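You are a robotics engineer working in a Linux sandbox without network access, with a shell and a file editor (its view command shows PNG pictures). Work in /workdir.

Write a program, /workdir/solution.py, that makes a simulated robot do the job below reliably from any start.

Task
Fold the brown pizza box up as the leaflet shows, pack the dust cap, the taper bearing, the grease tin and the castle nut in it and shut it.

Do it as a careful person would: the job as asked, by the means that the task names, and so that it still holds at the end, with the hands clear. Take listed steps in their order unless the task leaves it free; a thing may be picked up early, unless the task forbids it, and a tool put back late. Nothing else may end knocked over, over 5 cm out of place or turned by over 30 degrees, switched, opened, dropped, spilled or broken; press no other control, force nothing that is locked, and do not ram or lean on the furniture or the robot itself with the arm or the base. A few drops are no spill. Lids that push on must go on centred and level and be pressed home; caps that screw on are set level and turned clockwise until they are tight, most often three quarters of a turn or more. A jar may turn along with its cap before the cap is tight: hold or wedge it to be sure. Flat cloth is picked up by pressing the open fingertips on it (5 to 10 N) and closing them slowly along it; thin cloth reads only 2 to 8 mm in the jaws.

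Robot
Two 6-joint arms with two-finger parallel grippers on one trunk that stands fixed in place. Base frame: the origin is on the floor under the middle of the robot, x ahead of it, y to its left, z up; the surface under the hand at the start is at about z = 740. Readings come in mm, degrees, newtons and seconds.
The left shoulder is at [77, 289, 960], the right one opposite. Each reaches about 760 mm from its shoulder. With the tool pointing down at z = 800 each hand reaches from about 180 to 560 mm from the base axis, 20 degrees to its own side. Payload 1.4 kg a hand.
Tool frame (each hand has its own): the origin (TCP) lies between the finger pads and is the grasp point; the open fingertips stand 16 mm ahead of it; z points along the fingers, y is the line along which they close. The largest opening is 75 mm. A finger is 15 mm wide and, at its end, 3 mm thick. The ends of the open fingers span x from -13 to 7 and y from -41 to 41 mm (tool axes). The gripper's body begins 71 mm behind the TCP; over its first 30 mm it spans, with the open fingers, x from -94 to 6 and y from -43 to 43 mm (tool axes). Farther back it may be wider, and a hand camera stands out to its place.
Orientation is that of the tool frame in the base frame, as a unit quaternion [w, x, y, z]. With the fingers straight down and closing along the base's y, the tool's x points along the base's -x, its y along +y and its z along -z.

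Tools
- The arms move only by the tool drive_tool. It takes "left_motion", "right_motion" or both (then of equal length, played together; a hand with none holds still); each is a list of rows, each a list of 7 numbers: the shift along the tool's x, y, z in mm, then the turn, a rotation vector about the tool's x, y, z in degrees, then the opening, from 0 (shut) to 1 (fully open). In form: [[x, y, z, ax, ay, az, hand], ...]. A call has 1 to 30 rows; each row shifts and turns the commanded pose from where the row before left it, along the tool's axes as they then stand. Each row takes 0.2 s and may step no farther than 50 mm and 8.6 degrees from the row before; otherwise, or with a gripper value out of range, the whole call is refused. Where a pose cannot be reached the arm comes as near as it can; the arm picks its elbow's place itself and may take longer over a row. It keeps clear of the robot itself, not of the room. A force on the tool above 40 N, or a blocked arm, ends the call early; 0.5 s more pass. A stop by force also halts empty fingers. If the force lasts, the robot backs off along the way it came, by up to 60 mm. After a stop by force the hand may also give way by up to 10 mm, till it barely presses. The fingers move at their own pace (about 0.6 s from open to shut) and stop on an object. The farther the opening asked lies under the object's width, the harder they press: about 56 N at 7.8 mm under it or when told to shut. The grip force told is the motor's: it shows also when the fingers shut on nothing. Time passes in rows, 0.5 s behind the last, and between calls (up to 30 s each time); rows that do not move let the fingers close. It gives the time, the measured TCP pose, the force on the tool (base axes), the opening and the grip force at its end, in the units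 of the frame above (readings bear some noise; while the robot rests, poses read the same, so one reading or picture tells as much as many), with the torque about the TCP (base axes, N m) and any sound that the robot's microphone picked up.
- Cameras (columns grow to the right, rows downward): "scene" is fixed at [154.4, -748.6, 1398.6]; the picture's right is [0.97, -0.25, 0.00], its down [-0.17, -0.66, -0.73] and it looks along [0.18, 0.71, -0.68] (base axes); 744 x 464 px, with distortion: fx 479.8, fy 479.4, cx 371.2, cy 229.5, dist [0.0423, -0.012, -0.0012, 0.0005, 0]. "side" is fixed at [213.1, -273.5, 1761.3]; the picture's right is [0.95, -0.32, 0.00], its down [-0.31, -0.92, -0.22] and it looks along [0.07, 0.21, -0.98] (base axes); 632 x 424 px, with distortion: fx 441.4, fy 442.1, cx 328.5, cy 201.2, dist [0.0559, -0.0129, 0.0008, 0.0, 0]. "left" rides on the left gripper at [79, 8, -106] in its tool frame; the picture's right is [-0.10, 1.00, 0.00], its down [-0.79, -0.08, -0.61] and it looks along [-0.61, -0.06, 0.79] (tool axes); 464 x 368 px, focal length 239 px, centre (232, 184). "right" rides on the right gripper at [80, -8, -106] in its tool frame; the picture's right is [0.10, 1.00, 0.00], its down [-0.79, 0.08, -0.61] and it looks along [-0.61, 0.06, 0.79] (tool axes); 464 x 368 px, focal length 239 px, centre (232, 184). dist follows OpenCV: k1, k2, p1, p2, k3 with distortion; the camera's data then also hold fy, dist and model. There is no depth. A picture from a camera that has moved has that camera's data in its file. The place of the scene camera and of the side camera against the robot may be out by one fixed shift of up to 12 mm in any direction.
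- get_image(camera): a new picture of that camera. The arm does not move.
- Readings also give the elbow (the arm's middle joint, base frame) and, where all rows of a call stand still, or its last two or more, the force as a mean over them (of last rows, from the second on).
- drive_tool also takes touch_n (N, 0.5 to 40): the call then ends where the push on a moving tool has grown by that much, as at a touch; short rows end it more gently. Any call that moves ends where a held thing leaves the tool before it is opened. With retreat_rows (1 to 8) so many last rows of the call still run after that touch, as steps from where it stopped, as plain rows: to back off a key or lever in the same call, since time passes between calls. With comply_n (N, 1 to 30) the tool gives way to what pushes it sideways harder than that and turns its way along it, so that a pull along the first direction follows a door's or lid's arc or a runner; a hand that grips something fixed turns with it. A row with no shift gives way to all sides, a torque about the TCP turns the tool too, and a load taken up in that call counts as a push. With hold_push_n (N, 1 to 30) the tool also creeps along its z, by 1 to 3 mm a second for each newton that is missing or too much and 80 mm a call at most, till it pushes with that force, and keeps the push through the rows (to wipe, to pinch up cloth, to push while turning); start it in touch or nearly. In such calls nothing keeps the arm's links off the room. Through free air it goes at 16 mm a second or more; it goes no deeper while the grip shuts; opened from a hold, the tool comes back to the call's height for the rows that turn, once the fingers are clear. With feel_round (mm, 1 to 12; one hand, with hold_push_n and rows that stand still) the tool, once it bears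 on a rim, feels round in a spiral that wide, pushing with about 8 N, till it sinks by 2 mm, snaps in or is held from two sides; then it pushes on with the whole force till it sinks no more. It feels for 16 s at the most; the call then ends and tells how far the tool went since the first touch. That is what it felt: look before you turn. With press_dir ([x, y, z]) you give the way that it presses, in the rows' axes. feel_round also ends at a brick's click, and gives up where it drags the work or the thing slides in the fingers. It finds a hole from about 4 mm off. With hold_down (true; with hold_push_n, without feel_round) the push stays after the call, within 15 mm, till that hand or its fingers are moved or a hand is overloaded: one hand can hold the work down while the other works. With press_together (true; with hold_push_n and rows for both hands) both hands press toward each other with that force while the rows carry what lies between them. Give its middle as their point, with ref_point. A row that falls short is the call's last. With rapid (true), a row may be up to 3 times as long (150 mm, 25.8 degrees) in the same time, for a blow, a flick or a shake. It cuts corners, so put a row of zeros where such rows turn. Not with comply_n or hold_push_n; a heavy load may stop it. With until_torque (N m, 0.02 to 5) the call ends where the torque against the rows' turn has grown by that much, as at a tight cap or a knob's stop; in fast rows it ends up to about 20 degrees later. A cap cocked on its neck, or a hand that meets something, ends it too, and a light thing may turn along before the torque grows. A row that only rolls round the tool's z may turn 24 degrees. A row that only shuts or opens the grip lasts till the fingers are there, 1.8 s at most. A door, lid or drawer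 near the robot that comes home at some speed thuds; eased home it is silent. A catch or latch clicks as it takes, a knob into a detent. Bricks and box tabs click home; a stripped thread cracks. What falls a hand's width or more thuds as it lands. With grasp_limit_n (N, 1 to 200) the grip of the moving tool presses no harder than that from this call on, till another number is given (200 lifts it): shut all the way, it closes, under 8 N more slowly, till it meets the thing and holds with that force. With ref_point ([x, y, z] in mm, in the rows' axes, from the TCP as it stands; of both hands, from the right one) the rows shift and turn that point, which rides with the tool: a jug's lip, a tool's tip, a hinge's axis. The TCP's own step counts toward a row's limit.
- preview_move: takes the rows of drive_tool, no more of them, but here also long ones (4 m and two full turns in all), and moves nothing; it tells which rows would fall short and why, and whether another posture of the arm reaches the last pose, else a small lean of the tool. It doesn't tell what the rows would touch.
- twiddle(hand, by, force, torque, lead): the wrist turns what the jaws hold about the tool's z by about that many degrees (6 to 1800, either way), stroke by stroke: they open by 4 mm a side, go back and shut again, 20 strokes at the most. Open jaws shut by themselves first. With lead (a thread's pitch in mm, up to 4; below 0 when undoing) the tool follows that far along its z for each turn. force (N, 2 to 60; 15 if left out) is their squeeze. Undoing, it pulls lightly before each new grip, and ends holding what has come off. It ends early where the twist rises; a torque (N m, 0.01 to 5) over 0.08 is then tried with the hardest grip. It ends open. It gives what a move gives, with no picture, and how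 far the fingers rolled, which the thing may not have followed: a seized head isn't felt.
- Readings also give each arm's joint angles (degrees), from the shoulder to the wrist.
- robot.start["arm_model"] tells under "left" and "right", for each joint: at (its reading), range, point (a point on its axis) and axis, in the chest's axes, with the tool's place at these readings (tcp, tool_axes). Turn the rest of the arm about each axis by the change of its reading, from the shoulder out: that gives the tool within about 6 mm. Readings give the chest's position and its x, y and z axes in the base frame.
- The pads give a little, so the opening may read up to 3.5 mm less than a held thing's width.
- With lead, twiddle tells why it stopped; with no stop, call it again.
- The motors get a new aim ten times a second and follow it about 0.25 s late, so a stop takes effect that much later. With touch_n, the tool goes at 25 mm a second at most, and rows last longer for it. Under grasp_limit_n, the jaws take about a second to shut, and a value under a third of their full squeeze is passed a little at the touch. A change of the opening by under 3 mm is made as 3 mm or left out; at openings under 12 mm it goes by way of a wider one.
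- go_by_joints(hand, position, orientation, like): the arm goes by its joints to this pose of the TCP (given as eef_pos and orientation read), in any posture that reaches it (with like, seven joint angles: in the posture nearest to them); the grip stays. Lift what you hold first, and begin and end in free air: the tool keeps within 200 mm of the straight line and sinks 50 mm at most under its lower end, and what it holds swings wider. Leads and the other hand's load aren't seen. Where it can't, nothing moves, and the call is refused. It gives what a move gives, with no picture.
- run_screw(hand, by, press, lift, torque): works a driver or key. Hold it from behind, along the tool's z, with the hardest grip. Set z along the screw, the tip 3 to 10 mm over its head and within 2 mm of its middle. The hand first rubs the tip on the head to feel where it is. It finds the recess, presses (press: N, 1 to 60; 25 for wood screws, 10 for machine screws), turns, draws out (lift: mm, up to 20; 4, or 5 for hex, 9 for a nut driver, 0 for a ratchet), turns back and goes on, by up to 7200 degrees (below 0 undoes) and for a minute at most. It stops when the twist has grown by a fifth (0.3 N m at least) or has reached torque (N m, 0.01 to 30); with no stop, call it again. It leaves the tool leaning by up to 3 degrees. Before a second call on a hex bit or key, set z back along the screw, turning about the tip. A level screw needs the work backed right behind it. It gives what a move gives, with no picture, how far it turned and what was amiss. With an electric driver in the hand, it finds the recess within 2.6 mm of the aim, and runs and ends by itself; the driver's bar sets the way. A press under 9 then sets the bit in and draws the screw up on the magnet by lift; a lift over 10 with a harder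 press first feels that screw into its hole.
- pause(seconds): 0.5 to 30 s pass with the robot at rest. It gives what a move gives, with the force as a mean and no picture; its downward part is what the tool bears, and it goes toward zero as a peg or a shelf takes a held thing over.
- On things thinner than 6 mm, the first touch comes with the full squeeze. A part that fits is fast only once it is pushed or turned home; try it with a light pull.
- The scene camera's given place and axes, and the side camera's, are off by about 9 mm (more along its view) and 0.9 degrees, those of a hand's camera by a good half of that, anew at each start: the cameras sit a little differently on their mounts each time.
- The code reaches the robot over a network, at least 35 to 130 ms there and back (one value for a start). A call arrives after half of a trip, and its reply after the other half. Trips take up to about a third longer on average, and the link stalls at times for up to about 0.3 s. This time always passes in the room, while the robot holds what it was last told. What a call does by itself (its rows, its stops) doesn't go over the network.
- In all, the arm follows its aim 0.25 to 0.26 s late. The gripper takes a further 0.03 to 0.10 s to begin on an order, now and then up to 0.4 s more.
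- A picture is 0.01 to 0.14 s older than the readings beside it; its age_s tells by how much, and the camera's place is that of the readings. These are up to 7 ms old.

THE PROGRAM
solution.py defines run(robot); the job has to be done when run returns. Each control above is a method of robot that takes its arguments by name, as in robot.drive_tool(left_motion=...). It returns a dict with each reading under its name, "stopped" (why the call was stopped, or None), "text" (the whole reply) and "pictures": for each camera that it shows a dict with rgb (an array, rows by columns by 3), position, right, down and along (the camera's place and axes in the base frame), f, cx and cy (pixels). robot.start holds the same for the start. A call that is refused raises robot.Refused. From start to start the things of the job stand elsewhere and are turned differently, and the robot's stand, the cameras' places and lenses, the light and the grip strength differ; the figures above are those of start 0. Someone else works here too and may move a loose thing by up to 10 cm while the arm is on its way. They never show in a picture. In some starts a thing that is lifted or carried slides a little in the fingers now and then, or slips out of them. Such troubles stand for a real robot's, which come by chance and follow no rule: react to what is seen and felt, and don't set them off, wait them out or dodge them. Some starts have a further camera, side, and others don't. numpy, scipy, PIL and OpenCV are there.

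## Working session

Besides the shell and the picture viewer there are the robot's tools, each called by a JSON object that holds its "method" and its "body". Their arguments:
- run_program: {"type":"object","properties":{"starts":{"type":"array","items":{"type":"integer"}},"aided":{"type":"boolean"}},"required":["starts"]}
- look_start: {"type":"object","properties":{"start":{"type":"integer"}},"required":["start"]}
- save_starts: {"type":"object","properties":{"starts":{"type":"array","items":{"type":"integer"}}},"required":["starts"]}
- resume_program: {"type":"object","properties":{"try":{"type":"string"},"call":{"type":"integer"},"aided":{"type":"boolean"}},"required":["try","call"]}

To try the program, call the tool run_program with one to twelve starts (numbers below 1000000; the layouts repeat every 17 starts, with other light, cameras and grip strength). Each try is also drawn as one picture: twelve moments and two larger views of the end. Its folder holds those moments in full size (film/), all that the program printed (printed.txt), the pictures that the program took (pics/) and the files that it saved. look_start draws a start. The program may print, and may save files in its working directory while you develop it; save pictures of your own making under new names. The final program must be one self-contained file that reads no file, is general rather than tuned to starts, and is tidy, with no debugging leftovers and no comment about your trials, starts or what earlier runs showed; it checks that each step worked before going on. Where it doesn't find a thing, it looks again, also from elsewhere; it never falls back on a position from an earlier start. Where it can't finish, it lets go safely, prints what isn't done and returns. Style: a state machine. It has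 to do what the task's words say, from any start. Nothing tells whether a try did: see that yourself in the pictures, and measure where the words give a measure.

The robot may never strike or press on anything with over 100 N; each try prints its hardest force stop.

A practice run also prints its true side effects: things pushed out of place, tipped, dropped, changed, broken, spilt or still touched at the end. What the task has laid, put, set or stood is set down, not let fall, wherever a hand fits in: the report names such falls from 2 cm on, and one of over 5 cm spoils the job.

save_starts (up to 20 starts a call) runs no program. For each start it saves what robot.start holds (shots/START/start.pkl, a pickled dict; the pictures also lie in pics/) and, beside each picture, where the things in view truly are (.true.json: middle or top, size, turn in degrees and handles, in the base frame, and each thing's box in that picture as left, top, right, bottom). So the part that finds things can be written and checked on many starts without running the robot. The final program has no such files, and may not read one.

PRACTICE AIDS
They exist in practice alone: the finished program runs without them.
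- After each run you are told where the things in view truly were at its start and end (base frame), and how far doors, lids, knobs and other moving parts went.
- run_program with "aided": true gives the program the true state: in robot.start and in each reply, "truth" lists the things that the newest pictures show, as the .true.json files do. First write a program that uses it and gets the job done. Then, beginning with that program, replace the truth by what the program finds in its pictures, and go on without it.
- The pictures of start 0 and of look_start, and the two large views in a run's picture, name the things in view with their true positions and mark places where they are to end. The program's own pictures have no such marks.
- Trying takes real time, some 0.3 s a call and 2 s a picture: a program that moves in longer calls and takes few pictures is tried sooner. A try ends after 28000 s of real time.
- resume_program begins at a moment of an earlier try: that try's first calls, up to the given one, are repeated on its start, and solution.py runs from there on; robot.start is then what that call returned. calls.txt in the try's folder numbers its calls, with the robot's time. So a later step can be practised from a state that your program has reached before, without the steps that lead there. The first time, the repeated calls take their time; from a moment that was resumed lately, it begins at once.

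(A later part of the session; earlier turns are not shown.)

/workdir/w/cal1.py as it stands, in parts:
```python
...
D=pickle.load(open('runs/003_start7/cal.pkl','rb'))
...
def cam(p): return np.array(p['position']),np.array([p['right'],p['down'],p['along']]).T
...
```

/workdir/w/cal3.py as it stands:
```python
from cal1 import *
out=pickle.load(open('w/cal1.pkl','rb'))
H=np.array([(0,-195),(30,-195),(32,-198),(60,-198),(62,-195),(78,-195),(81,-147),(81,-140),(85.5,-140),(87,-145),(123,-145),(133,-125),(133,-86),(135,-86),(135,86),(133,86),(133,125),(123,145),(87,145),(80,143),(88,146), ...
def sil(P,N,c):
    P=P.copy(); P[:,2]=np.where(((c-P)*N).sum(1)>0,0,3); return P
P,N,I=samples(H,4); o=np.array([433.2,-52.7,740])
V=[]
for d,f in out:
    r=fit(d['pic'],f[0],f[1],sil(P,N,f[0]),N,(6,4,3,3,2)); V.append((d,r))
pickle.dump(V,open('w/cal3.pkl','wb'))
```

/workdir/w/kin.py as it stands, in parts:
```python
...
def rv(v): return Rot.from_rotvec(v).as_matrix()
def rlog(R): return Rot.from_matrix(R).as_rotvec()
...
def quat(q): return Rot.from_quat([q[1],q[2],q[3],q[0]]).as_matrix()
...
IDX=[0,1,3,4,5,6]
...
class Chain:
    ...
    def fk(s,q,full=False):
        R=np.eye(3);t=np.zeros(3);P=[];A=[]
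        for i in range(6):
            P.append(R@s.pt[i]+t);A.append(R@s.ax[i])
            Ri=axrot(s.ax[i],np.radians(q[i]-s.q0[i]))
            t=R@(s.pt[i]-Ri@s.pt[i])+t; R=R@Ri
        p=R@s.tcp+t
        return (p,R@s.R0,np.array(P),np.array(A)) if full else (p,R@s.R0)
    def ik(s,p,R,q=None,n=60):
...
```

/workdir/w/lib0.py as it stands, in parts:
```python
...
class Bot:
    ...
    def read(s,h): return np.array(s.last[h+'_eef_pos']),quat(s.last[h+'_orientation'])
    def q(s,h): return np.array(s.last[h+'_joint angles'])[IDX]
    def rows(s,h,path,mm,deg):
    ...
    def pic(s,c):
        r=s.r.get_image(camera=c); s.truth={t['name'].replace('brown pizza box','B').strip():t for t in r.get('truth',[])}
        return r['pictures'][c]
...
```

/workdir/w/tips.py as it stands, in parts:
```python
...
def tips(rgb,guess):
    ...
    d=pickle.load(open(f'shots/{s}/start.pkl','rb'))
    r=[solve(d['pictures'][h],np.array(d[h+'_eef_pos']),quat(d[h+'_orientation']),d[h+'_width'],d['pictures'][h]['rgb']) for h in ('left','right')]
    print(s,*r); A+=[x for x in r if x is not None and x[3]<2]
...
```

View /workdir/w/o.png

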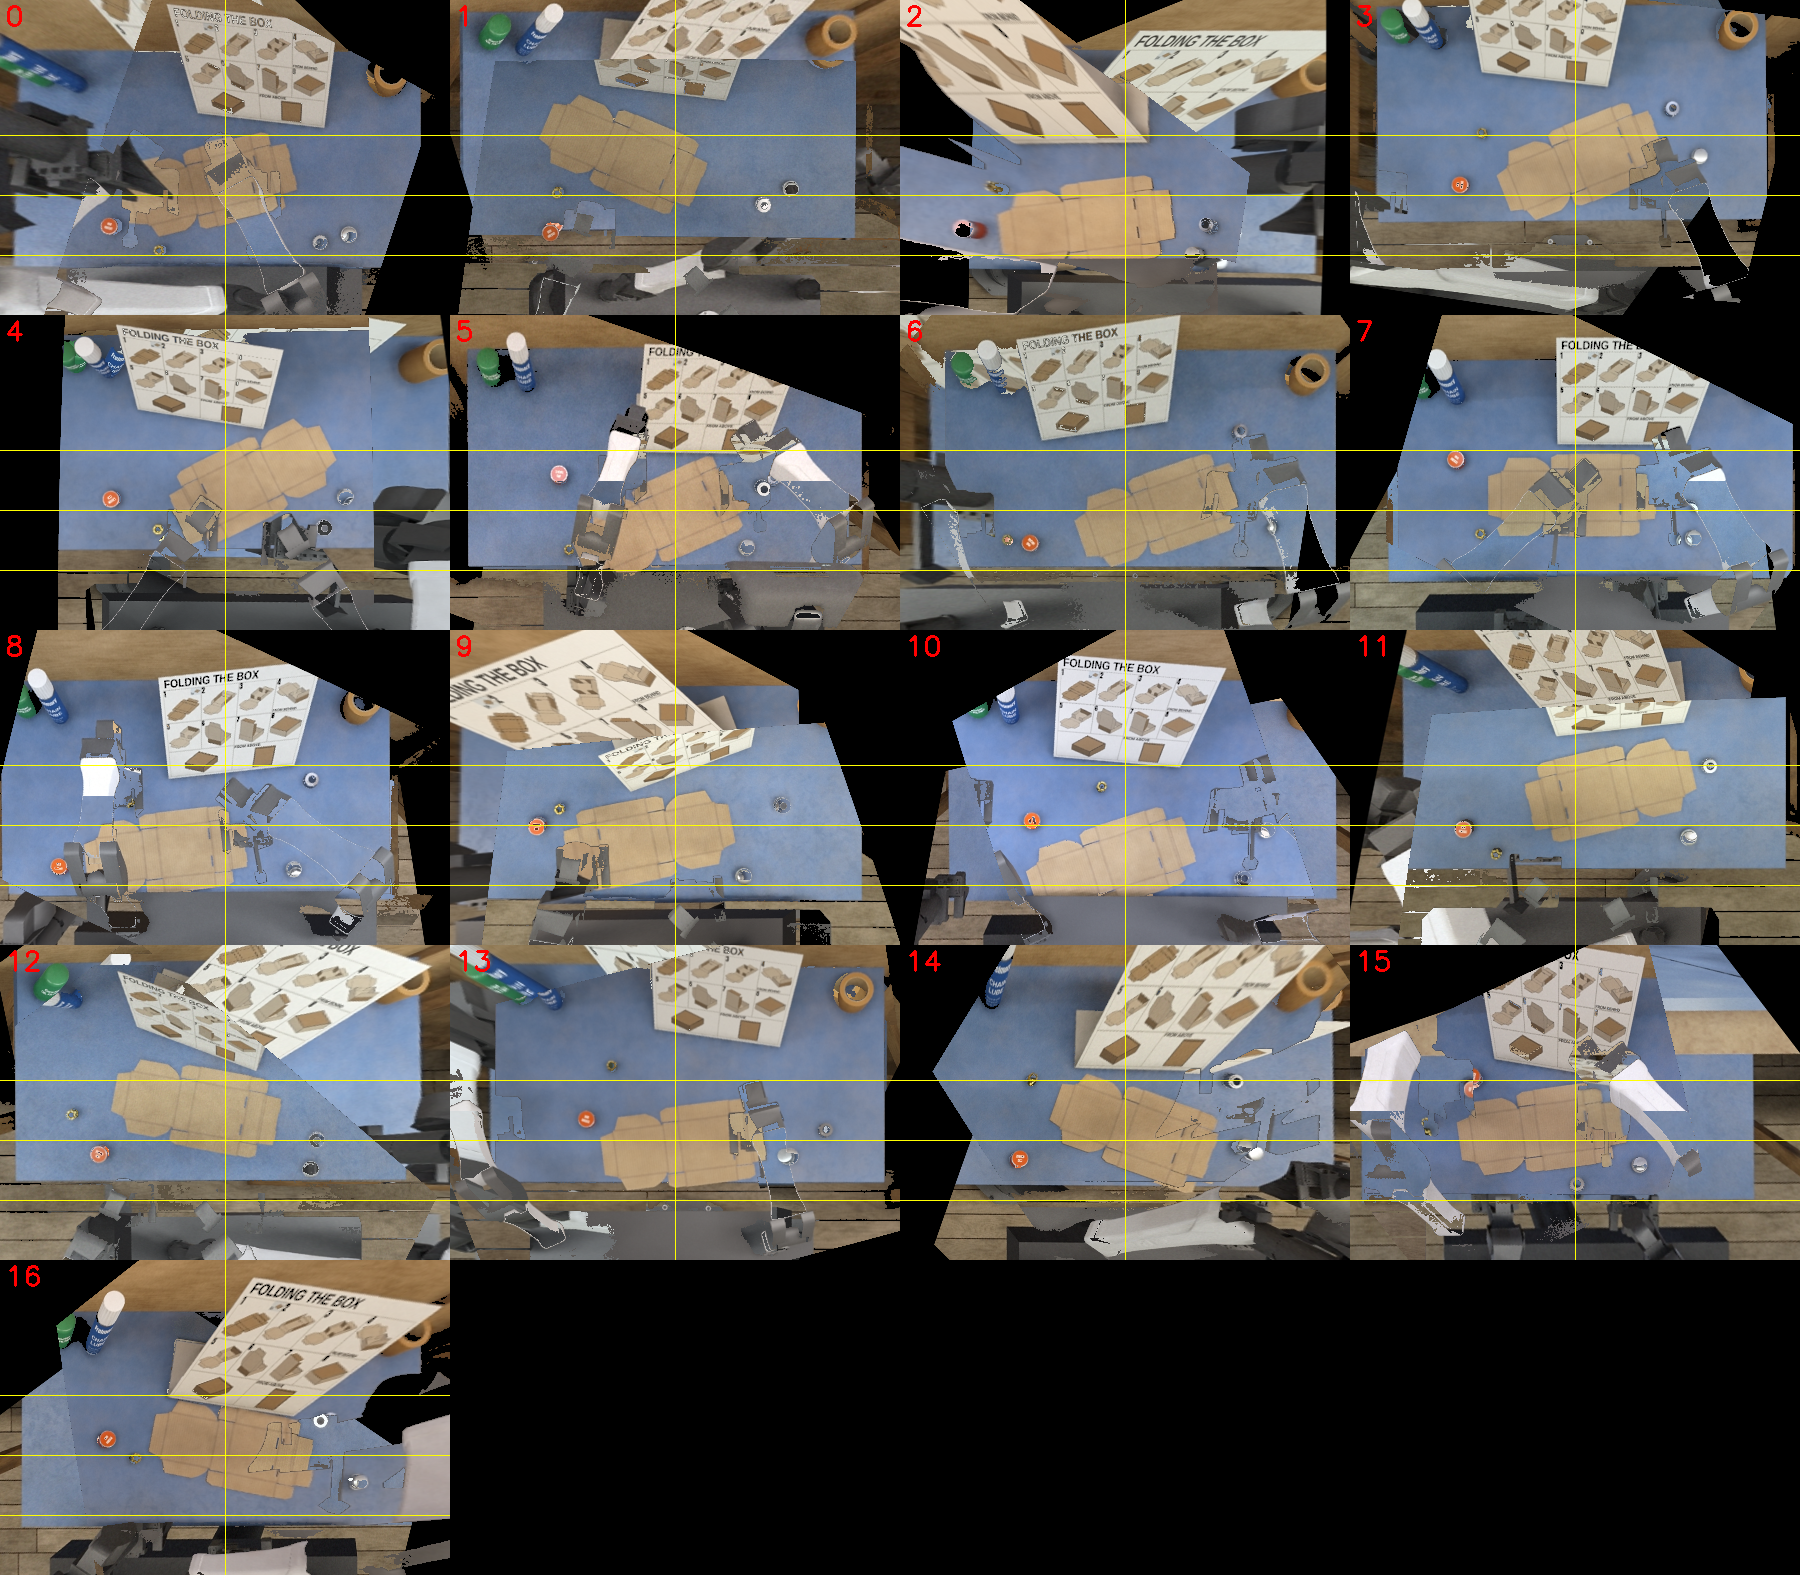

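```bash
cd /workdir
cat > w/lib1.py <<'E'
import numpy as np, pickle, cv2
from kin import *
np.set_printoptions(precision=1,suppress=True,linewidth=200)
TIP=np.array([0,0,16.])
def unit(v): v=np.array(v,float); return v/np.linalg.norm(v)
def orient(z,x):
    z=unit(z); y=unit(np.cross(z,x)); return np.array([np.cross(y,z),y,z]).T
CAL7={'left':[0.13, 0.98, -0.07, -2.74, 1.75, -2.01, 4.16, 1.36, -9.36, 0.28, -0.18, -0.51, 0.0, 0.02, -0.01, 0.11, 1.05, 0.01, -12.94, -3.68, -1.2, -0.08, -1.34, -0.13]}
class Hand:
    def __init__(s,start,side,x):
        s.side=side; s.ch=Chain(start,side); s.x=np.array(x); s.take(start); s.sync(); s.open=min(1,start[side+'_width']/75)
    def take(s,r):
        h=s.side; s.rp=np.array(r[h+'_eef_pos']); s.rR=quat(r[h+'_orientation']); s.q=s.ch.ik(s.rp,s.rR,np.array(r[h+'_joint angles'])[IDX],3)[0]
        s.F=np.array(r.get(h+'_mean force',r[h+'_contact_force'])); s.width=r[h+'_width']
    def sync(s): s.cp,s.cR,s.cq=s.rp,s.rR,s.q
    def true(s,q):
        p,R=s.ch.fk(q+s.x[:6]); B=rv(np.radians(s.x[9:12])); return B@(p+R@TIP-s.ch.pt[0])+s.ch.pt[0]+s.x[6:9],B@R
    def joints(s,p,R,q):
        B=rv(np.radians(s.x[9:12])); R=B.T@R; p=B.T@(p-s.x[6:9]-s.ch.pt[0])+s.ch.pt[0]-R@TIP
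        q,e=s.ch.ik(p,R,q+s.x[:6]); return q-s.x[:6],e
    @property
    def pose(s): return s.true(s.q)
    @property
    def aim(s): return s.true(s.cq)
    def rows(s,path,mm,deg):
        out=[]
        for w in path:
            p,R=s.aim; P=np.array(w[0],float); Q=R if w[1] is None else w[1]; o0=s.open; o=w[2] if len(w)>2 else s.open
            a=rlog(R.T@Q); n=int(max(1,np.ceil(np.linalg.norm(P-p)/mm-.01),np.ceil(np.degrees(np.linalg.norm(a))/deg-.01)))
            for i in range(1,n+1):
                q,e=s.joints(p+(P-p)*i/n,R@rv(a*i/n),s.cq)
                if e>2: print('UNREACH',s.side,round(e),P,q)
                cp,cR=s.ch.fk(q)
                out.append([*map(float,s.cR.T@(cp-s.cp)),*map(float,np.degrees(rlog(s.cR.T@cR))),float(o)]); s.cp,s.cR,s.cq=cp,cR,q
            s.open=o
        return out
class Bot:
    def __init__(s,robot,start,cal):
        s.r=robot; s.H={h:Hand(start,h,cal[h]) for h in ('left','right')}; s.n=0; s.ims=[]
        for h in s.H.values(): h.take(robot.start); h.sync(); h.open=min(1,h.width/75)
    def go(s,mm=35,deg=7,left=None,right=None,**kw):
        rows={h:s.H[h].rows(p,mm,deg) for h,p in (('left',left),('right',right)) if p is not None}
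        n=max(map(len,rows.values()))
        for h in rows: rows[h]+=[[0,0,0,0,0,0,float(s.H[h].open)]]*(n-len(rows[h]))
        for i in range(0,n,30):
            r=s.r.drive_tool(**{h+'_motion':r[i:i+30] for h,r in rows.items()},**kw); s.last=r
            for h in s.H.values(): h.take(r)
            if r['stopped']:
                print('STOP',r['stopped'])
                for h in rows: s.H[h].sync()
                break
        extra=[l for l in r['text'].split('\n') if not l.startswith(('left_','right_','time','chest','left joints','right joints'))]
        if extra: print('  >',extra)
        return r
    def pause(s,t=0.5):
        r=s.r.pause(seconds=t)
        for h in s.H.values(): h.take(r)
    def look(s,*cams,tag=''):
        T={}
        for c in cams:
            r=s.r.get_image(camera=c); T.update({t['name'].replace('brown pizza box','').strip():t for t in r.get('truth',[])})
            im=cv2.resize(r['pictures'][c]['rgb'][...,::-1],(464,368) if c in s.H else (590,368)); cv2.putText(im,f'{tag} {c}',(5,18),0,0.6,(0,255,255),2); s.ims.append(im)
        s.T=T; b=T.get('')
        print(tag,b and (b['centre'],b['yaw'],b['tilt']),{''.join(w[0] for w in k.split())+k[-1]:t['now'] for k,t in T.items() if abs(t.get('now',0))>0.5})
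    def st(s,h,o):
        H=s.H[h]; print('   ',h,'tip',H.pose[0]-o,'aim',H.aim[0]-o,'F',H.F,'w',H.width)
    def sheet(s,cols=4):
        ims=[cv2.resize(i,(464,368)) for i in s.ims]; ims+=[ims[0]*0]*(-len(ims)%cols)
        cv2.imwrite('/workdir/w/o.png',np.vstack([np.hstack(ims[i:i+cols]) for i in range(0,len(ims),cols)]))
E
cat > w/cal5.py <<'E'
from cal1 import *
V=pickle.load(open('w/cal3.pkl','rb')); o=np.array([433.2,-52.7,740]); out={}
for h in ('left','right'):
    ch=Chain(D['start'],h); W=[(d,r) for d,r in V if d['h']==h and r[2].sum()>125 and r[5]>0.02]
    m=np.mean([np.r_[d['read'][1].T@(cam(d['pic'])[0]-d['read'][0]),np.degrees(rlog(d['read'][1].T@cam(d['pic'])[1]))] for d,r in W],0)
    def res(x,raw=False):
        E=[]
        for d,r in W:
            p,T=ch.fk(d['q']+x[:6]); B=rv(np.radians(x[9:12])); p=B@(p-ch.pt[0])+ch.pt[0]+x[6:9]; T=B@T
            c=p+T@(m[:3]+x[12:15]); R=T@rv(np.radians(x[15:18]))@rv(np.radians(m[3:]))
            tip=p+T@[0,0,16]; tip2=r[0]+o+r[1]@R.T@(tip-c); E.append(np.r_[tip2-tip,np.degrees(rlog(r[1]@R.T))*3])
        return np.array(E) if raw else np.r_[np.ravel(E),x*0.03]
    s=least_squares(res,np.zeros(18),loss='soft_l1'); print(s.x,np.sqrt((res(s.x,True)**2).mean(0))); out[h]=s.x
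pickle.dump((D['start'],out),open('w/cal7.pkl','wb'))
E
python3 w/cal5.py
cat > solution.py <<'E'
import sys; sys.path.insert(0,'/workdir/w')
from lib1 import *
def run(robot):
    b=Bot(robot,*pickle.load(open('/workdir/w/cal7.pkl','rb'))); o=np.array([433.2,-52.7,740]); L,Rr=b.H['left'],b.H['right']
    RL=orient([0.25,-0.45,-1],[-0.6,0.8,0])
    RR=orient([0.3,0,-1],[0,-1,0])
    b.go(left=[(o+[10,50,120],RL,0),(o+[10,50,15],RL,0)],right=[(o+[-150,-50,120],RR,0),(o+[-150,-50,15],RR,0)])
    b.st('left',o); b.st('right',o)
    for z in (6,3,0,-3,-6,-10):
        b.go(left=[(o+[10,50,z],RL,0)]*3); b.st('left',o)
    for z in (6,3,0,-3):
        b.go(right=[(o+[-150,-50,z],RR,0)]*3); b.st('right',o)
    b.look('right','scene',tag='a')
    for u in (-143,-139,-136,-133):
        b.go(right=[(o+[u,-50,-1],RR,0)]*3); b.st('right',o)
    b.look('right',tag='b')
    for a in (10,20,40,60):
        t=np.radians(a); b.go(mm=3,right=[(o+[-84-49*np.cos(t),-50,49*np.sin(t)-1],RR,0)]); b.st('right',o); b.look('right',tag=str(a))
    b.go(right=[(o+[-150,-50,60],RR,0)]); b.look('right',tag='off')
    b.sheet()
E
```

```text
[  0.1   1.   -0.3  -2.8   1.6  -2.2 -14.   -3.7  -2.    0.2  -1.   -0.1   4.1   1.1 -10.9   0.3  -0.   -0.6] [0.4 0.5 0.4 0.4 0.4 0.3]
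[  0.2   1.    0.2  -6.8   0.4  -1.7 -25.6   1.    1.7  -0.   -1.1   0.2  -4.6  -2.1  -2.   -0.3   0.1  -0.2] [0.8 0.8 0.5 0.4 0.5 0.4]
```

{"method": "run_program", "body": {"starts": [7], "aided": true}}

```text
start 7: the program ran to its end; ended at 29 s after 28 calls; force stops 0; side effects: kit box is still touched; picture: runs/004_start7/film.png
truly, at the start (base frame, mm): brown pizza box middle [433.0, -53.0, 741.0], turned 0.0 degrees; dust cap middle [291.0, -372.0, 749.0], turned -15.0 degrees; brown pizza box inside top [433.0, -51.0, 743.0], turned 0.0 degrees; taper bearing middle [398.0, -391.0, 749.0], turned -2.0 degrees; grease tin middle [548.0, 400.0, 749.0], turned -127.0 degrees; castle nut middle [306.0, 323.0, 749.0], turned 110.0 degrees; brown pizza box left front ear middle [323.0, -167.0, 741.0], turned to -0.0 degrees (shut 90.0, open 0.0); brown pizza box wall top middle [433.0, -196.0, 741.0], turned to -0.0 degrees (shut 90.0, open 0.0); brown pizza box front wall middle [433.0, -168.0, 741.0], turned to -0.0 degrees (shut 90.0, open 0.0); brown pizza box inner wall middle [432.0, -225.0, 741.0], turned to -0.0 degrees (shut 90.0, open 0.0); brown pizza box left side middle [323.0, -52.0, 741.0], turned to 0.0 degrees (shut 90.0, open 0.0); brown pizza box left back ear middle [324.0, 62.0, 741.0], turned to 0.0 degrees (shut 90.0, open 0.0); brown pizza box right front ear middle [542.0, -168.0, 741.0], turned to -0.0 degrees (shut 90.0, open 0.0); brown pizza box left lid wing middle [335.0, 175.0, 741.0], turned to 0.0 degrees (shut 90.0, open 0.0); brown pizza box back wall middle [434.0, 62.0, 741.0], turned to -0.0 degrees (shut 90.0, open 0.0); brown pizza box right side middle [543.0, -53.0, 741.0], turned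 to 0.0 degrees (shut 90.0, open 0.0)
truly, at the end (base frame, mm): brown pizza box middle [434.0, -54.0, 741.0], turned 0.0 degrees; dust cap middle [291.0, -372.0, 749.0], turned -15.0 degrees; brown pizza box inside top [434.0, -53.0, 743.0], turned 0.0 degrees; taper bearing middle [398.0, -391.0, 749.0], turned -2.0 degrees; grease tin middle [548.0, 400.0, 749.0], turned -127.0 degrees; castle nut middle [306.0, 323.0, 749.0], turned 110.0 degrees; brown pizza box back wall middle [435.0, 61.0, 741.0], turned to 0.0 degrees (shut 90.0, open 0.0); brown pizza box left side middle [325.0, -54.0, 741.0], turned to 0.0 degrees (shut 90.0, open 0.0); brown pizza box left front ear middle [324.0, -169.0, 742.0], turned to -0.0 degrees (shut 90.0, open 0.0); brown pizza box right back ear middle [544.0, 59.0, 742.0], turned to 0.0 degrees (shut 90.0, open 0.0); brown pizza box right side middle [544.0, -55.0, 741.0], turned to 0.0 degrees (shut 90.0, open 0.0); brown pizza box left back ear middle [325.0, 61.0, 742.0], turned to 0.0 degrees (shut 90.0, open 0.0); brown pizza box lid middle [435.0, 170.0, 742.0], turned to -0.0 degrees (shut 90.0, open 0.0); brown pizza box front wall middle [434.0, -169.0, 742.0], turned to -0.0 degrees (shut 90.0, open 0.0); brown pizza box right lid wing middle [535.0, 173.0, 742.0], turned to 0.0 degrees (shut 90.0, open 0.0); brown pizza box wall top middle [434.0, -198.0, 742.0], turned to -0.0 degrees (shut 90.0, open 0.0)
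truly, parts that move: brown pizza box left front ear turns from 90 (shut) to 0 (open) degrees: -0 at the start, -0 to -0 on the way, -0 at the end; brown pizza box wall top turns from 90 (shut) to 0 (open) degrees: -0 at the start, -0 to -0 on the way, -0 at the end; brown pizza box front wall turns from 90 (shut) to 0 (open) degrees: -0 at the start, -0 to -0 on the way, -0 at the end; brown pizza box inner wall turns from 90 (shut) to 0 (open) degrees: -0 at the start, -0 to -0 on the way, -0 at the end; brown pizza box left side turns from 90 (shut) to 0 (open) degrees: 0 at the start, 0 to 0 on the way, 0 at the end; brown pizza box left back ear turns from 90 (shut) to 0 (open) degrees: 0 at the start, 0 to 0 on the way, 0 at the end; brown pizza box right front ear turns from 90 (shut) to 0 (open) degrees: -0 at the start, -0 to -0 on the way, -0 at the end; brown pizza box left lid wing turns from 90 (shut) to 0 (open) degrees: 0 at the start, 0 to 0 on the way, 0 at the end
    left tip [ 8.6 51.3 14.6] aim [10. 50. 15.] F [-1.2  0.4  2.5] w 0.0
    right tip [-151.8  -51.4   15.5] aim [-150.  -50.   15.] F [-0.6 -0.2  3.2] w 0.0
    left tip [ 8.7 50.5  5.2] aim [10. 50.  6.] F [-0.2  0.5  2.3] w 0.0
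    left tip [ 9.3 50.4  2.9] aim [10. 50.  3.] F [-4.7  3.2  3.1] w 0.0
    left tip [ 9.  50.4  2.5] aim [10. 50.  0.] F [-0.   0.4  5.1] w 0.0
    left tip [ 8.9 50.6  1.8] aim [10. 50. -3.] F [-6.6  4.7 10.9] w 0.0
    left tip [ 8.5 50.4  1.3] aim [10. 50. -6.] F [-6.2  5.3 13.8] w 0.0
    left tip [ 8.3 50.4  0.3] aim [ 10.  50. -10.] F [-6.2  6.2 20.6] w 0.0
    right tip [-152.1  -51.5    5.5] aim [-150.  -50.    6.] F [-1.  -0.4  2. ] w 0.0
    right tip [-151.4  -50.     2.3] aim [-150.  -50.    3.] F [-1.4 -1.8  1.6] w 0.0
    right tip [-150.8  -49.4    0.5] aim [-150.  -50.    0.] F [-0.7 -0.3  1.7] w 0.0
    right tip [-150.9  -49.1   -1.9] aim [-150.  -50.   -3.] F [0.3 0.4 2.9] w 0.0
a ([434.0, -53.0, 741.0], 0.0, 0) {}
    right tip [-145.5  -50.2   -1.7] aim [-143.  -50.   -1.] F [-1.1 -0.4  1.6] w 0.0
    right tip [-140.8  -50.7   -1.4] aim [-139.  -50.   -1.] F [-0.8 -0.2  0.4] w 0.0
    right tip [-137.2  -50.1   -1.1] aim [-136.  -50.   -1.] F [-2.2 -1.6  1.1] w 0.0
    right tip [-135.4  -50.2   -0.5] aim [-133.  -50.   -1.] F [-3.3 -2.2  1.6] w 0.0
b ([434.0, -54.0, 741.0], 0.0, 0) {}
    right tip [-132.5  -49.6    6.8] aim [-132.3  -50.     7.5] F [ 0.   0.6 -2.6] w 0.0
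10 ([434.0, -54.0, 741.0], 0.0, 0) {}
    right tip [-130.9  -50.    14.1] aim [-130.1  -50.    15.8] F [-0.1  0.2 -2.2] w 0.0
20 ([434.0, -54.0, 741.0], 0.0, 0) {}
    right tip [-121.4  -49.    28.3] aim [-121.5  -50.    30.5] F [ 0.4  0.7 -2.5] w 0.0
40 ([434.0, -54.0, 741.0], 0.0, 0) {}
    right tip [-107.8  -50.7   39.6] aim [-108.5  -50.    41.4] F [-2.6 -0.3 -0.6] w 0.0
60 ([434.0, -54.0, 741.0], 0.0, 0) {}
off ([434.0, -54.0, 741.0], 0.0, 0) {}
```

View /workdir/w/o.png

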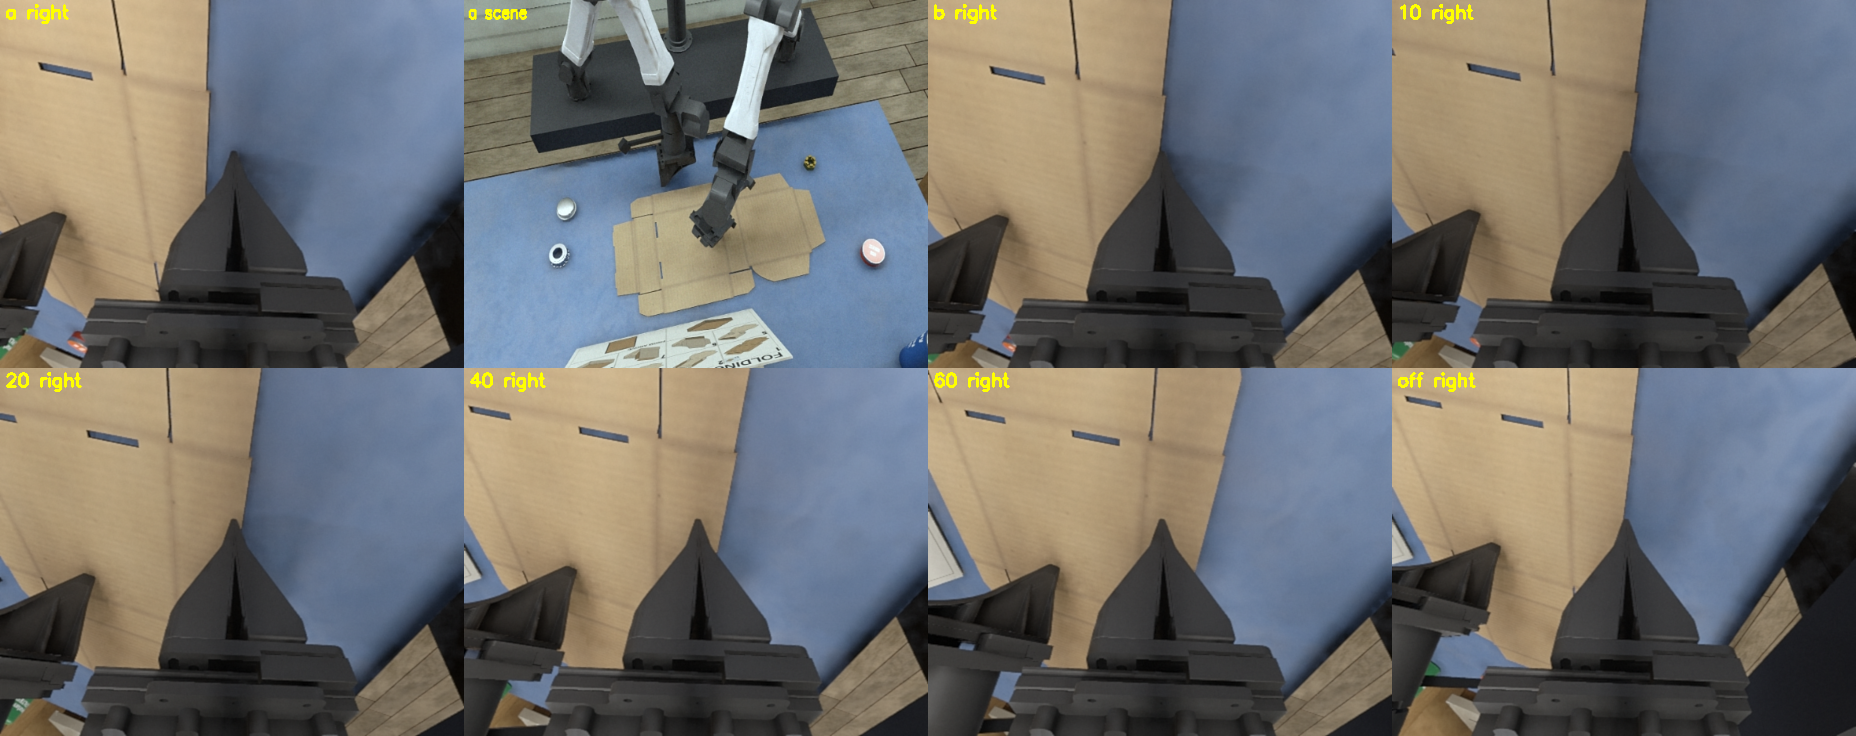

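```bash
cd /workdir; cat > solution.py <<'E'
import sys; sys.path.insert(0,'/workdir/w')
from lib1 import *
def run(robot):
    b=Bot(robot,*pickle.load(open('/workdir/w/cal7.pkl','rb'))); o=np.array([433.2,-52.7,740]); L,Rr=b.H['left'],b.H['right']
    RL=orient([0.25,-0.45,-1],[-0.6,0.8,0])
    RR=orient([0.3,0,-1],[0,-1,0])
    b.go(left=[(o+[10,50,120],RL,0),(o+[10,50,15],RL,0)],right=[(o+[-150,-50,120],RR,0),(o+[-150,-50,15],RR,0)])
    b.go(mm=5,left=[(o+[10,50,-10],RL,0)]*3); b.st('left',o)
    for z in (0,-2,-4,-6,-8):
        b.go(right=[(o+[-150,-50,z],RR,0)]*3); b.st('right',o)
    for u in (-143,-138,-134,-130,-126):
        b.go(right=[(o+[u,-50,-4],RR,0)]*3); b.st('right',o)
    b.look('right',tag='b')
    for a in (5,10,20,40,60):
        t=np.radians(a); b.go(mm=3,right=[(o+[-84-42*np.cos(t),-50,46*np.sin(t)-4],RR,0)]); b.st('right',o); b.look('right',tag=str(a))
    b.go(right=[(o+[-150,-50,60],RR,0)]); b.look('right','scene',tag='off')
    b.sheet()
E
```

```text
(no output)
```

{"method": "run_program", "body": {"starts": [7], "aided": true}}

```text
start 7: the program ran to its end; ended at 27 s after 26 calls; force stops 0; side effects: kit box is still touched; picture: runs/005_start7/film.png
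truly, at the start (base frame, mm): brown pizza box middle [433.0, -53.0, 741.0], turned 0.0 degrees; dust cap middle [291.0, -372.0, 749.0], turned -15.0 degrees; brown pizza box inside top [433.0, -51.0, 743.0], turned 0.0 degrees; taper bearing middle [398.0, -391.0, 749.0], turned -2.0 degrees; grease tin middle [548.0, 400.0, 749.0], turned -127.0 degrees; castle nut middle [306.0, 323.0, 749.0], turned 110.0 degrees; brown pizza box left front ear middle [323.0, -167.0, 741.0], turned to -0.0 degrees (shut 90.0, open 0.0); brown pizza box wall top middle [433.0, -196.0, 741.0], turned to -0.0 degrees (shut 90.0, open 0.0); brown pizza box front wall middle [433.0, -168.0, 741.0], turned to -0.0 degrees (shut 90.0, open 0.0); brown pizza box inner wall middle [432.0, -225.0, 741.0], turned to -0.0 degrees (shut 90.0, open 0.0); brown pizza box left side middle [323.0, -52.0, 741.0], turned to 0.0 degrees (shut 90.0, open 0.0); brown pizza box left back ear middle [324.0, 62.0, 741.0], turned to 0.0 degrees (shut 90.0, open 0.0); brown pizza box right front ear middle [542.0, -168.0, 741.0], turned to -0.0 degrees (shut 90.0, open 0.0); brown pizza box left lid wing middle [335.0, 175.0, 741.0], turned to 0.0 degrees (shut 90.0, open 0.0); brown pizza box back wall middle [434.0, 62.0, 741.0], turned to -0.0 degrees (shut 90.0, open 0.0); brown pizza box right side middle [543.0, -53.0, 741.0], turned to 0.0 degrees (shut 90.0, open 0.0)
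truly, at the end (base frame, mm): brown pizza box middle [435.0, -55.0, 741.0], turned 0.0 degrees; dust cap middle [291.0, -372.0, 749.0], turned -15.0 degrees; brown pizza box inside top [435.0, -53.0, 743.0], turned 0.0 degrees; taper bearing middle [398.0, -391.0, 749.0], turned -2.0 degrees; grease tin middle [548.0, 400.0, 749.0], turned -127.0 degrees; castle nut middle [306.0, 323.0, 749.0], turned 110.0 degrees; brown pizza box back wall middle [435.0, 60.0, 741.0], turned to 0.0 degrees (shut 90.0, open 0.0); brown pizza box left side middle [325.0, -54.0, 741.0], turned to 0.0 degrees (shut 90.0, open 0.0); brown pizza box left front ear middle [324.0, -169.0, 742.0], turned to 0.0 degrees (shut 90.0, open 0.0); brown pizza box right back ear middle [545.0, 59.0, 742.0], turned to 0.0 degrees (shut 90.0, open 0.0); brown pizza box right side middle [544.0, -55.0, 742.0], turned to 0.0 degrees (shut 90.0, open 0.0); brown pizza box left back ear middle [326.0, 60.0, 742.0], turned to 0.0 degrees (shut 90.0, open 0.0); brown pizza box lid middle [436.0, 170.0, 742.0], turned to -0.0 degrees (shut 90.0, open 0.0); brown pizza box front wall middle [434.0, -169.0, 742.0], turned to 0.0 degrees (shut 90.0, open 0.0); brown pizza box right lid wing middle [535.0, 173.0, 742.0], turned to 0.0 degrees (shut 90.0, open 0.0); brown pizza box wall top middle [434.0, -198.0, 742.0], turned to -0.0 degrees (shut 90.0, open 0.0)
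truly, parts that move: brown pizza box left front ear turns from 90 (shut) to 0 (open) degrees: -0 at the start, -0 to -0 on the way, 0 at the end; brown pizza box wall top turns from 90 (shut) to 0 (open) degrees: -0 at the start, -0 to -0 on the way, -0 at the end; brown pizza box front wall turns from 90 (shut) to 0 (open) degrees: -0 at the start, -0 to -0 on the way, 0 at the end; brown pizza box inner wall turns from 90 (shut) to 0 (open) degrees: -0 at the start, -0 to -0 on the way, -0 at the end; brown pizza box left side turns from 90 (shut) to 0 (open) degrees: 0 at the start, 0 to 0 on the way, 0 at the end; brown pizza box left back ear turns from 90 (shut) to 0 (open) degrees: 0 at the start, 0 to 0 on the way, 0 at the end; brown pizza box right front ear turns from 90 (shut) to 0 (open) degrees: -0 at the start, -0 to -0 on the way, -0 at the end; brown pizza box left lid wing turns from 90 (shut) to 0 (open) degrees: 0 at the start, 0 to 0 on the way, 0 at the end
    left tip [ 8.2 50.9  0.2] aim [ 10.  50. -10.] F [-4.7  5.  21.3] w 0.0
    right tip [-151.6  -51.2    0.4] aim [-150.  -50.   -0.] F [-0.2  0.1  2.2] w 0.0
    right tip [-152.2  -51.2   -1.1] aim [-150.  -50.   -2.] F [ 0.1 -0.2  2.3] w 0.0
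    right tip [-152.1  -51.2   -2.3] aim [-150.  -50.   -4.] F [-2.9 -1.8  6.8] w 0.0
    right tip [-151.8  -51.8   -2.6] aim [-150.  -50.   -6.] F [-5.2 -2.2 12.8] w 0.0
    right tip [-151.8  -52.3   -3. ] aim [-150.  -50.   -8.] F [-7.4 -0.9 19.7] w 0.0
    right tip [-151.   -51.9   -2.6] aim [-143.  -50.   -4.] F [-8.   2.7 13.6] w 0.0
    right tip [-150.8  -51.8   -3. ] aim [-138.  -50.   -4.] F [-11.9   1.8  19.8] w 0.0
    right tip [-150.7  -51.8   -3.1] aim [-134.  -50.   -4.] F [-12.7   2.6  21.4] w 0.0
    right tip [-150.5  -51.7   -3.3] aim [-130.  -50.   -4.] F [-14.    3.8  24.3] w 0.0
    right tip [-150.2  -51.7   -3.5] aim [-126.  -50.   -4.] F [-15.2   4.   25.9] w 0.0
b ([434.0, -54.0, 741.0], 0.0, 0) {}
    right tip [-150.3  -51.2   -3.1] aim [-125.8  -50.     0. ] F [-11.5   1.5  15.5] w 0.0
5 ([434.0, -54.0, 741.0], 0.0, 0) {}
    right tip [-132.5  -50.8    1. ] aim [-125.4  -50.     4. ] F [ 1.5  3.6 -0.9] w 0.0
10 ([434.0, -54.0, 741.0], 0.0, 0) {}
    right tip [-125.2  -48.5    9.3] aim [-123.5  -50.    11.7] F [-1.3 -0.9 -1.3] w 0.0
20 ([434.0, -54.0, 741.0], 0.0, 0) {}
    right tip [-118.5  -48.7   23.6] aim [-116.2  -50.    25.6] F [-0.2  0.4 -1.6] w 0.0
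40 ([434.0, -54.0, 741.0], 0.0, 0) {}
    right tip [-105.8  -49.5   34.3] aim [-105.   -50.    35.8] F [ 0.1  0.3 -2.7] w 0.0
60 ([434.0, -54.0, 741.0], 0.0, 0) {}
off ([435.0, -55.0, 741.0], 0.0, 0) {}
```

```bash
cd /workdir; python3 - <<'E'
s=open('w/lib1.py').read()
s=s.replace("s.width=r[h+'_width']","s.width=r[h+'_width']; s.M=np.array(r[h+'_moment']); s.Fi=np.array(r[h+'_contact_force'])")
s=s.replace("    @property\n    def pose(s)","""    def jac(s,q,pt=TIP):
        p,R,P,A=s.ch.fk(q,True); return np.vstack([np.cross(A,p+R@pt-P).T/1000,A.T])
    def tau(s): return s.jac(s.q,np.zeros(3)).T@np.r_[s.Fi,s.M]
    @property
    def pose(s)""")
open('w/lib1.py','w').write(s)
E
cat > solution.py <<'E'
import sys; sys.path.insert(0,'/workdir/w')
from lib1 import *
def run(robot):
    b=Bot(robot,*pickle.load(open('/workdir/w/cal7.pkl','rb'))); o=np.array([433.2,-52.7,740]); L,Rr=b.H['left'],b.H['right']
    RR=orient([0.3,0,-1],[0,-1,0]); RL=orient([0,0,-1],[-1,0,0])
    pl,pr=o+[-190,150,0],o+[-180,-80,0]
    b.go(left=[(pl+[0,0,120],RL,0),(pl+[0,0,15],RL,0)],right=[(pr+[0,0,120],RR,0),(pr+[0,0,15],RR,0)])
    rng=np.random.default_rng(0); log=[]
    for d in [(0,0,5),(0,0,1),(0,0,-1),(0,0,-3),(0,0,-5),(0,0,-9)]+[(*rng.uniform(-8,8,2),rng.uniform(-10,-6)) for _ in range(14)]+[(0,0,-5),(0,0,-2),(0,0,0),(0,0,3),(0,0,20)]:
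        b.go(left=[(pl+d,RL,0)]*3,right=[(pr+d,RR,0)]*3)
        log.append([np.r_[H.cq-H.q,H.tau(),H.pose[0]-p,H.F,H.q] for H,p in ((L,pl),(Rr,pr))])
    pickle.dump(np.array(log),open('/workdir/w/k.pkl','wb'))
E
```

```text
(no output)
```

{"method": "run_program", "body": {"starts": [7]}}

```text
start 7: the program ran to its end; ended at 34 s after 26 calls; force stops 0; side effects: none; picture: runs/006_start7/film.png
truly, at the start (base frame, mm): brown pizza box middle [433.0, -53.0, 741.0], turned 0.0 degrees; dust cap middle [291.0, -372.0, 749.0], turned -15.0 degrees; brown pizza box inside top [433.0, -51.0, 743.0], turned 0.0 degrees; taper bearing middle [398.0, -391.0, 749.0], turned -2.0 degrees; grease tin middle [548.0, 400.0, 749.0], turned -127.0 degrees; castle nut middle [306.0, 323.0, 749.0], turned 110.0 degrees; brown pizza box left front ear middle [323.0, -167.0, 741.0], turned to -0.0 degrees (shut 90.0, open 0.0); brown pizza box wall top middle [433.0, -196.0, 741.0], turned to -0.0 degrees (shut 90.0, open 0.0); brown pizza box front wall middle [433.0, -168.0, 741.0], turned to -0.0 degrees (shut 90.0, open 0.0); brown pizza box inner wall middle [432.0, -225.0, 741.0], turned to -0.0 degrees (shut 90.0, open 0.0); brown pizza box left side middle [323.0, -52.0, 741.0], turned to 0.0 degrees (shut 90.0, open 0.0); brown pizza box left back ear middle [324.0, 62.0, 741.0], turned to 0.0 degrees (shut 90.0, open 0.0); brown pizza box right front ear middle [542.0, -168.0, 741.0], turned to -0.0 degrees (shut 90.0, open 0.0); brown pizza box left lid wing middle [335.0, 175.0, 741.0], turned to 0.0 degrees (shut 90.0, open 0.0); brown pizza box back wall middle [434.0, 62.0, 741.0], turned to -0.0 degrees (shut 90.0, open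 0.0); brown pizza box right side middle [543.0, -53.0, 741.0], turned to 0.0 degrees (shut 90.0, open 0.0)
truly, at the end (base frame, mm): brown pizza box middle [433.0, -53.0, 741.0], turned 0.0 degrees; dust cap middle [291.0, -372.0, 749.0], turned -15.0 degrees; brown pizza box inside top [433.0, -51.0, 743.0], turned 0.0 degrees; taper bearing middle [398.0, -391.0, 749.0], turned -2.0 degrees; grease tin middle [548.0, 400.0, 749.0], turned -127.0 degrees; castle nut middle [306.0, 323.0, 749.0], turned 110.0 degrees; brown pizza box left front ear middle [323.0, -167.0, 741.0], turned to -0.0 degrees (shut 90.0, open 0.0); brown pizza box left back ear middle [324.0, 62.0, 741.0], turned to 0.0 degrees (shut 90.0, open 0.0); brown pizza box left side middle [323.0, -52.0, 741.0], turned to 0.0 degrees (shut 90.0, open 0.0); brown pizza box left lid wing middle [335.0, 175.0, 741.0], turned to 0.0 degrees (shut 90.0, open 0.0); brown pizza box front wall middle [433.0, -168.0, 741.0], turned to -0.0 degrees (shut 90.0, open 0.0); brown pizza box back wall middle [434.0, 62.0, 741.0], turned to -0.0 degrees (shut 90.0, open 0.0); brown pizza box wall top middle [433.0, -196.0, 741.0], turned to -0.0 degrees (shut 90.0, open 0.0); brown pizza box lid middle [434.0, 172.0, 741.0], turned to 0.0 degrees (shut 90.0, open 0.0); brown pizza box inner wall middle [432.0, -225.0, 741.0], turned to -0.0 degrees (shut 90.0, open 0.0); brown pizza box lid flap middle [434.0, 276.0, 741.0], turned to 0.0 degrees (shut 90.0, open 0.0)
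truly, parts that move: brown pizza box left front ear turns from 90 (shut) to 0 (open) degrees: -0 at the start, -0 to -0 on the way, -0 at the end; brown pizza box wall top turns from 90 (shut) to 0 (open) degrees: -0 at the start, -0 to -0 on the way, -0 at the end; brown pizza box front wall turns from 90 (shut) to 0 (open) degrees: -0 at the start, -0 to -0 on the way, -0 at the end; brown pizza box inner wall turns from 90 (shut) to 0 (open) degrees: -0 at the start, -0 to -0 on the way, -0 at the end; brown pizza box left side turns from 90 (shut) to 0 (open) degrees: 0 at the start, 0 to 0 on the way, 0 at the end; brown pizza box left back ear turns from 90 (shut) to 0 (open) degrees: 0 at the start, 0 to 0 on the way, 0 at the end; brown pizza box right front ear turns from 90 (shut) to 0 (open) degrees: -0 at the start, -0 to -0 on the way, -0 at the end; brown pizza box left lid wing turns from 90 (shut) to 0 (open) degrees: 0 at the start, 0 to 0 on the way, 0 at the end
```

```bash
cd /workdir; python3 -c "
import pickle,numpy as np
np.set_printoptions(precision=2,suppress=True,linewidth=200)
L=pickle.load(open('w/k.pkl','rb'))
for h in (0,1):
    A=L[:,h]
    for j in range(6):
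        c=np.polyfit(np.radians(A[:,j]),A[:,6+j],1); print(h,j,c,np.std(np.polyval(c,np.radians(A[:,j]))-A[:,6+j]).round(3),np.ptp(A[:,6+j]).round(2))
    print(A[[0,1,2,3,4,5,20,21,22,23,24],:18])
"
```

```text
0 0 [-83.61   0.01] 0.423 2.25
0 1 [-280.52   -0.46] 1.323 5.87
0 2 [-171.01   -0.6 ] 1.275 5.26
0 3 [-25.83   0.06] 0.484 1.94
0 4 [-15.28   0.01] 0.142 0.81
0 5 [-4.43 -0.02] 0.072 0.3
[[-0.16 -0.18 -0.26  0.34 -0.19 -0.27 -0.04 -0.42 -0.18  0.11 -0.01  0.02 -1.06  0.46  3.3   0.18 -0.16  2.15]
 [-0.23  0.04 -0.17  0.04 -0.19 -0.23 -0.12 -0.    0.41  0.39  0.12 -0.09 -1.24  0.17  0.68 -0.37  0.19  1.94]
 [-0.17  0.04 -0.03 -0.18 -0.28 -0.28  0.28  0.15  0.96  0.74 -0.14 -0.01 -0.73  0.44 -0.92 -2.12  1.47  1.7 ]
 [-0.09  0.15 -0.15  0.07 -0.18 -0.31  0.23 -0.34 -0.16  0.07 -0.14  0.01 -0.17  0.1  -2.79 -0.14 -0.05  2.25]
 [ 0.06  0.3  -0.   -0.32 -0.11 -0.16 -0.03 -0.87 -0.16  0.33 -0.04 -0.03  0.2   0.54 -3.51 -0.6   0.16  4.56]
 [ 0.04  0.81  0.08 -1.03  0.28  0.07 -0.53 -4.7  -2.36  0.68 -0.27 -0.07 -1.1  -0.01 -4.4   2.23  0.83 18.61]
 [ 0.27  0.27 -0.09 -0.12  0.53  0.41  0.19  0.1   1.23  0.93 -0.15 -0.14 -0.29  0.03 -3.57 -2.75  2.51  2.16]
 [ 0.25 -0.08 -0.04  0.11  0.44  0.39 -0.11  0.46 -0.01 -0.29  0.11 -0.01 -0.1   0.15 -2.27  0.91  0.   -2.61]
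 [ 0.18  0.01 -0.05  0.04  0.45  0.32 -0.01  0.46  0.07 -0.25  0.03 -0.01 -0.42 -0.09  0.13  0.08  0.17 -2.76]
 [ 0.15  0.05 -0.09 -0.04  0.36  0.29  0.24  0.5   0.09 -0.25 -0.14  0.04 -0.74  0.3   3.24  0.24 -0.27 -2.31]
 [ 0.1  -0.27  0.14  0.05  0.36  0.24  0.03  0.41  0.04 -0.26  0.04 -0.01 -0.07 -0.59 19.29  0.78 -0.1  -2.34]]
1 0 [-171.22    0.19] 0.329 3.52
1 1 [-323.91   -0.41] 1.414 7.32
1 2 [-169.94   -0.64] 0.809 3.88
1 3 [-17.22   0.14] 0.43 2.13
1 4 [-18.25  -0.14] 0.209 1.09
1 5 [-9.05  0.11] 0.067 0.39
[[ 0.13  0.31 -0.51  0.15  0.3  -0.04  0.11  0.06  0.67  0.52 -0.09  0.11 -1.76 -1.71  4.7  -0.9  -0.06  1.72]
 [-0.01  0.3  -0.47  0.1   0.29 -0.02  0.19 -0.1   0.19  0.22 -0.11  0.04 -2.08 -1.12  0.8  -0.85 -0.81  1.73]
 [ 0.09  0.36 -0.32 -0.09  0.3   0.08  0.04  0.17  0.79  0.51 -0.1   0.1  -1.34 -0.96 -0.58 -1.3  -1.68  1.76]
 [-0.01  0.18  0.09 -0.59  0.09  0.05  0.4  -1.78  0.47  1.    0.19  0.17 -0.88 -0.66 -2.21 -4.25 -2.14 10.66]
 [-0.06  0.6   0.07 -1.01 -0.02  0.08  0.7  -2.9  -0.94  0.5   0.2   0.04 -0.99 -0.88 -2.4  -3.44  1.13 14.67]
 [-0.53  0.81  0.43 -2.23 -0.9  -0.19  2.18 -5.81 -1.56  1.05  0.03  0.25 -1.51 -2.01 -3.87 -9.62  2.22 29.06]
 [-0.4   0.28  0.41 -1.4  -0.59 -0.36  1.43 -2.62 -1.1   0.16 -0.31  0.16 -1.18 -1.   -2.48 -4.91  3.48 12.03]
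 [-0.23 -0.09  0.17 -0.5  -0.27 -0.33  0.81 -0.91 -1.62 -0.78 -0.33 -0.02 -1.02 -0.6  -1.85 -0.65  3.26  1.06]
 [-0.2  -0.37  0.2  -0.12 -0.17 -0.3   0.2   0.39  0.03 -0.14 -0.25  0.08 -0.61  0.16 -1.   -0.35  0.95 -3.  ]
 [-0.06 -0.16  0.07  0.29 -0.21 -0.11  0.22  0.13 -0.61 -0.56 -0.26  0.06  0.99  0.77  2.77  0.29  1.24 -2.86]
 [-0.    0.02 -0.32  0.52 -0.21 -0.04 -0.04  0.47  0.18 -0.15 -0.16  0.07  0.32 -0.6  19.56  0.16  0.39 -2.36]]
```

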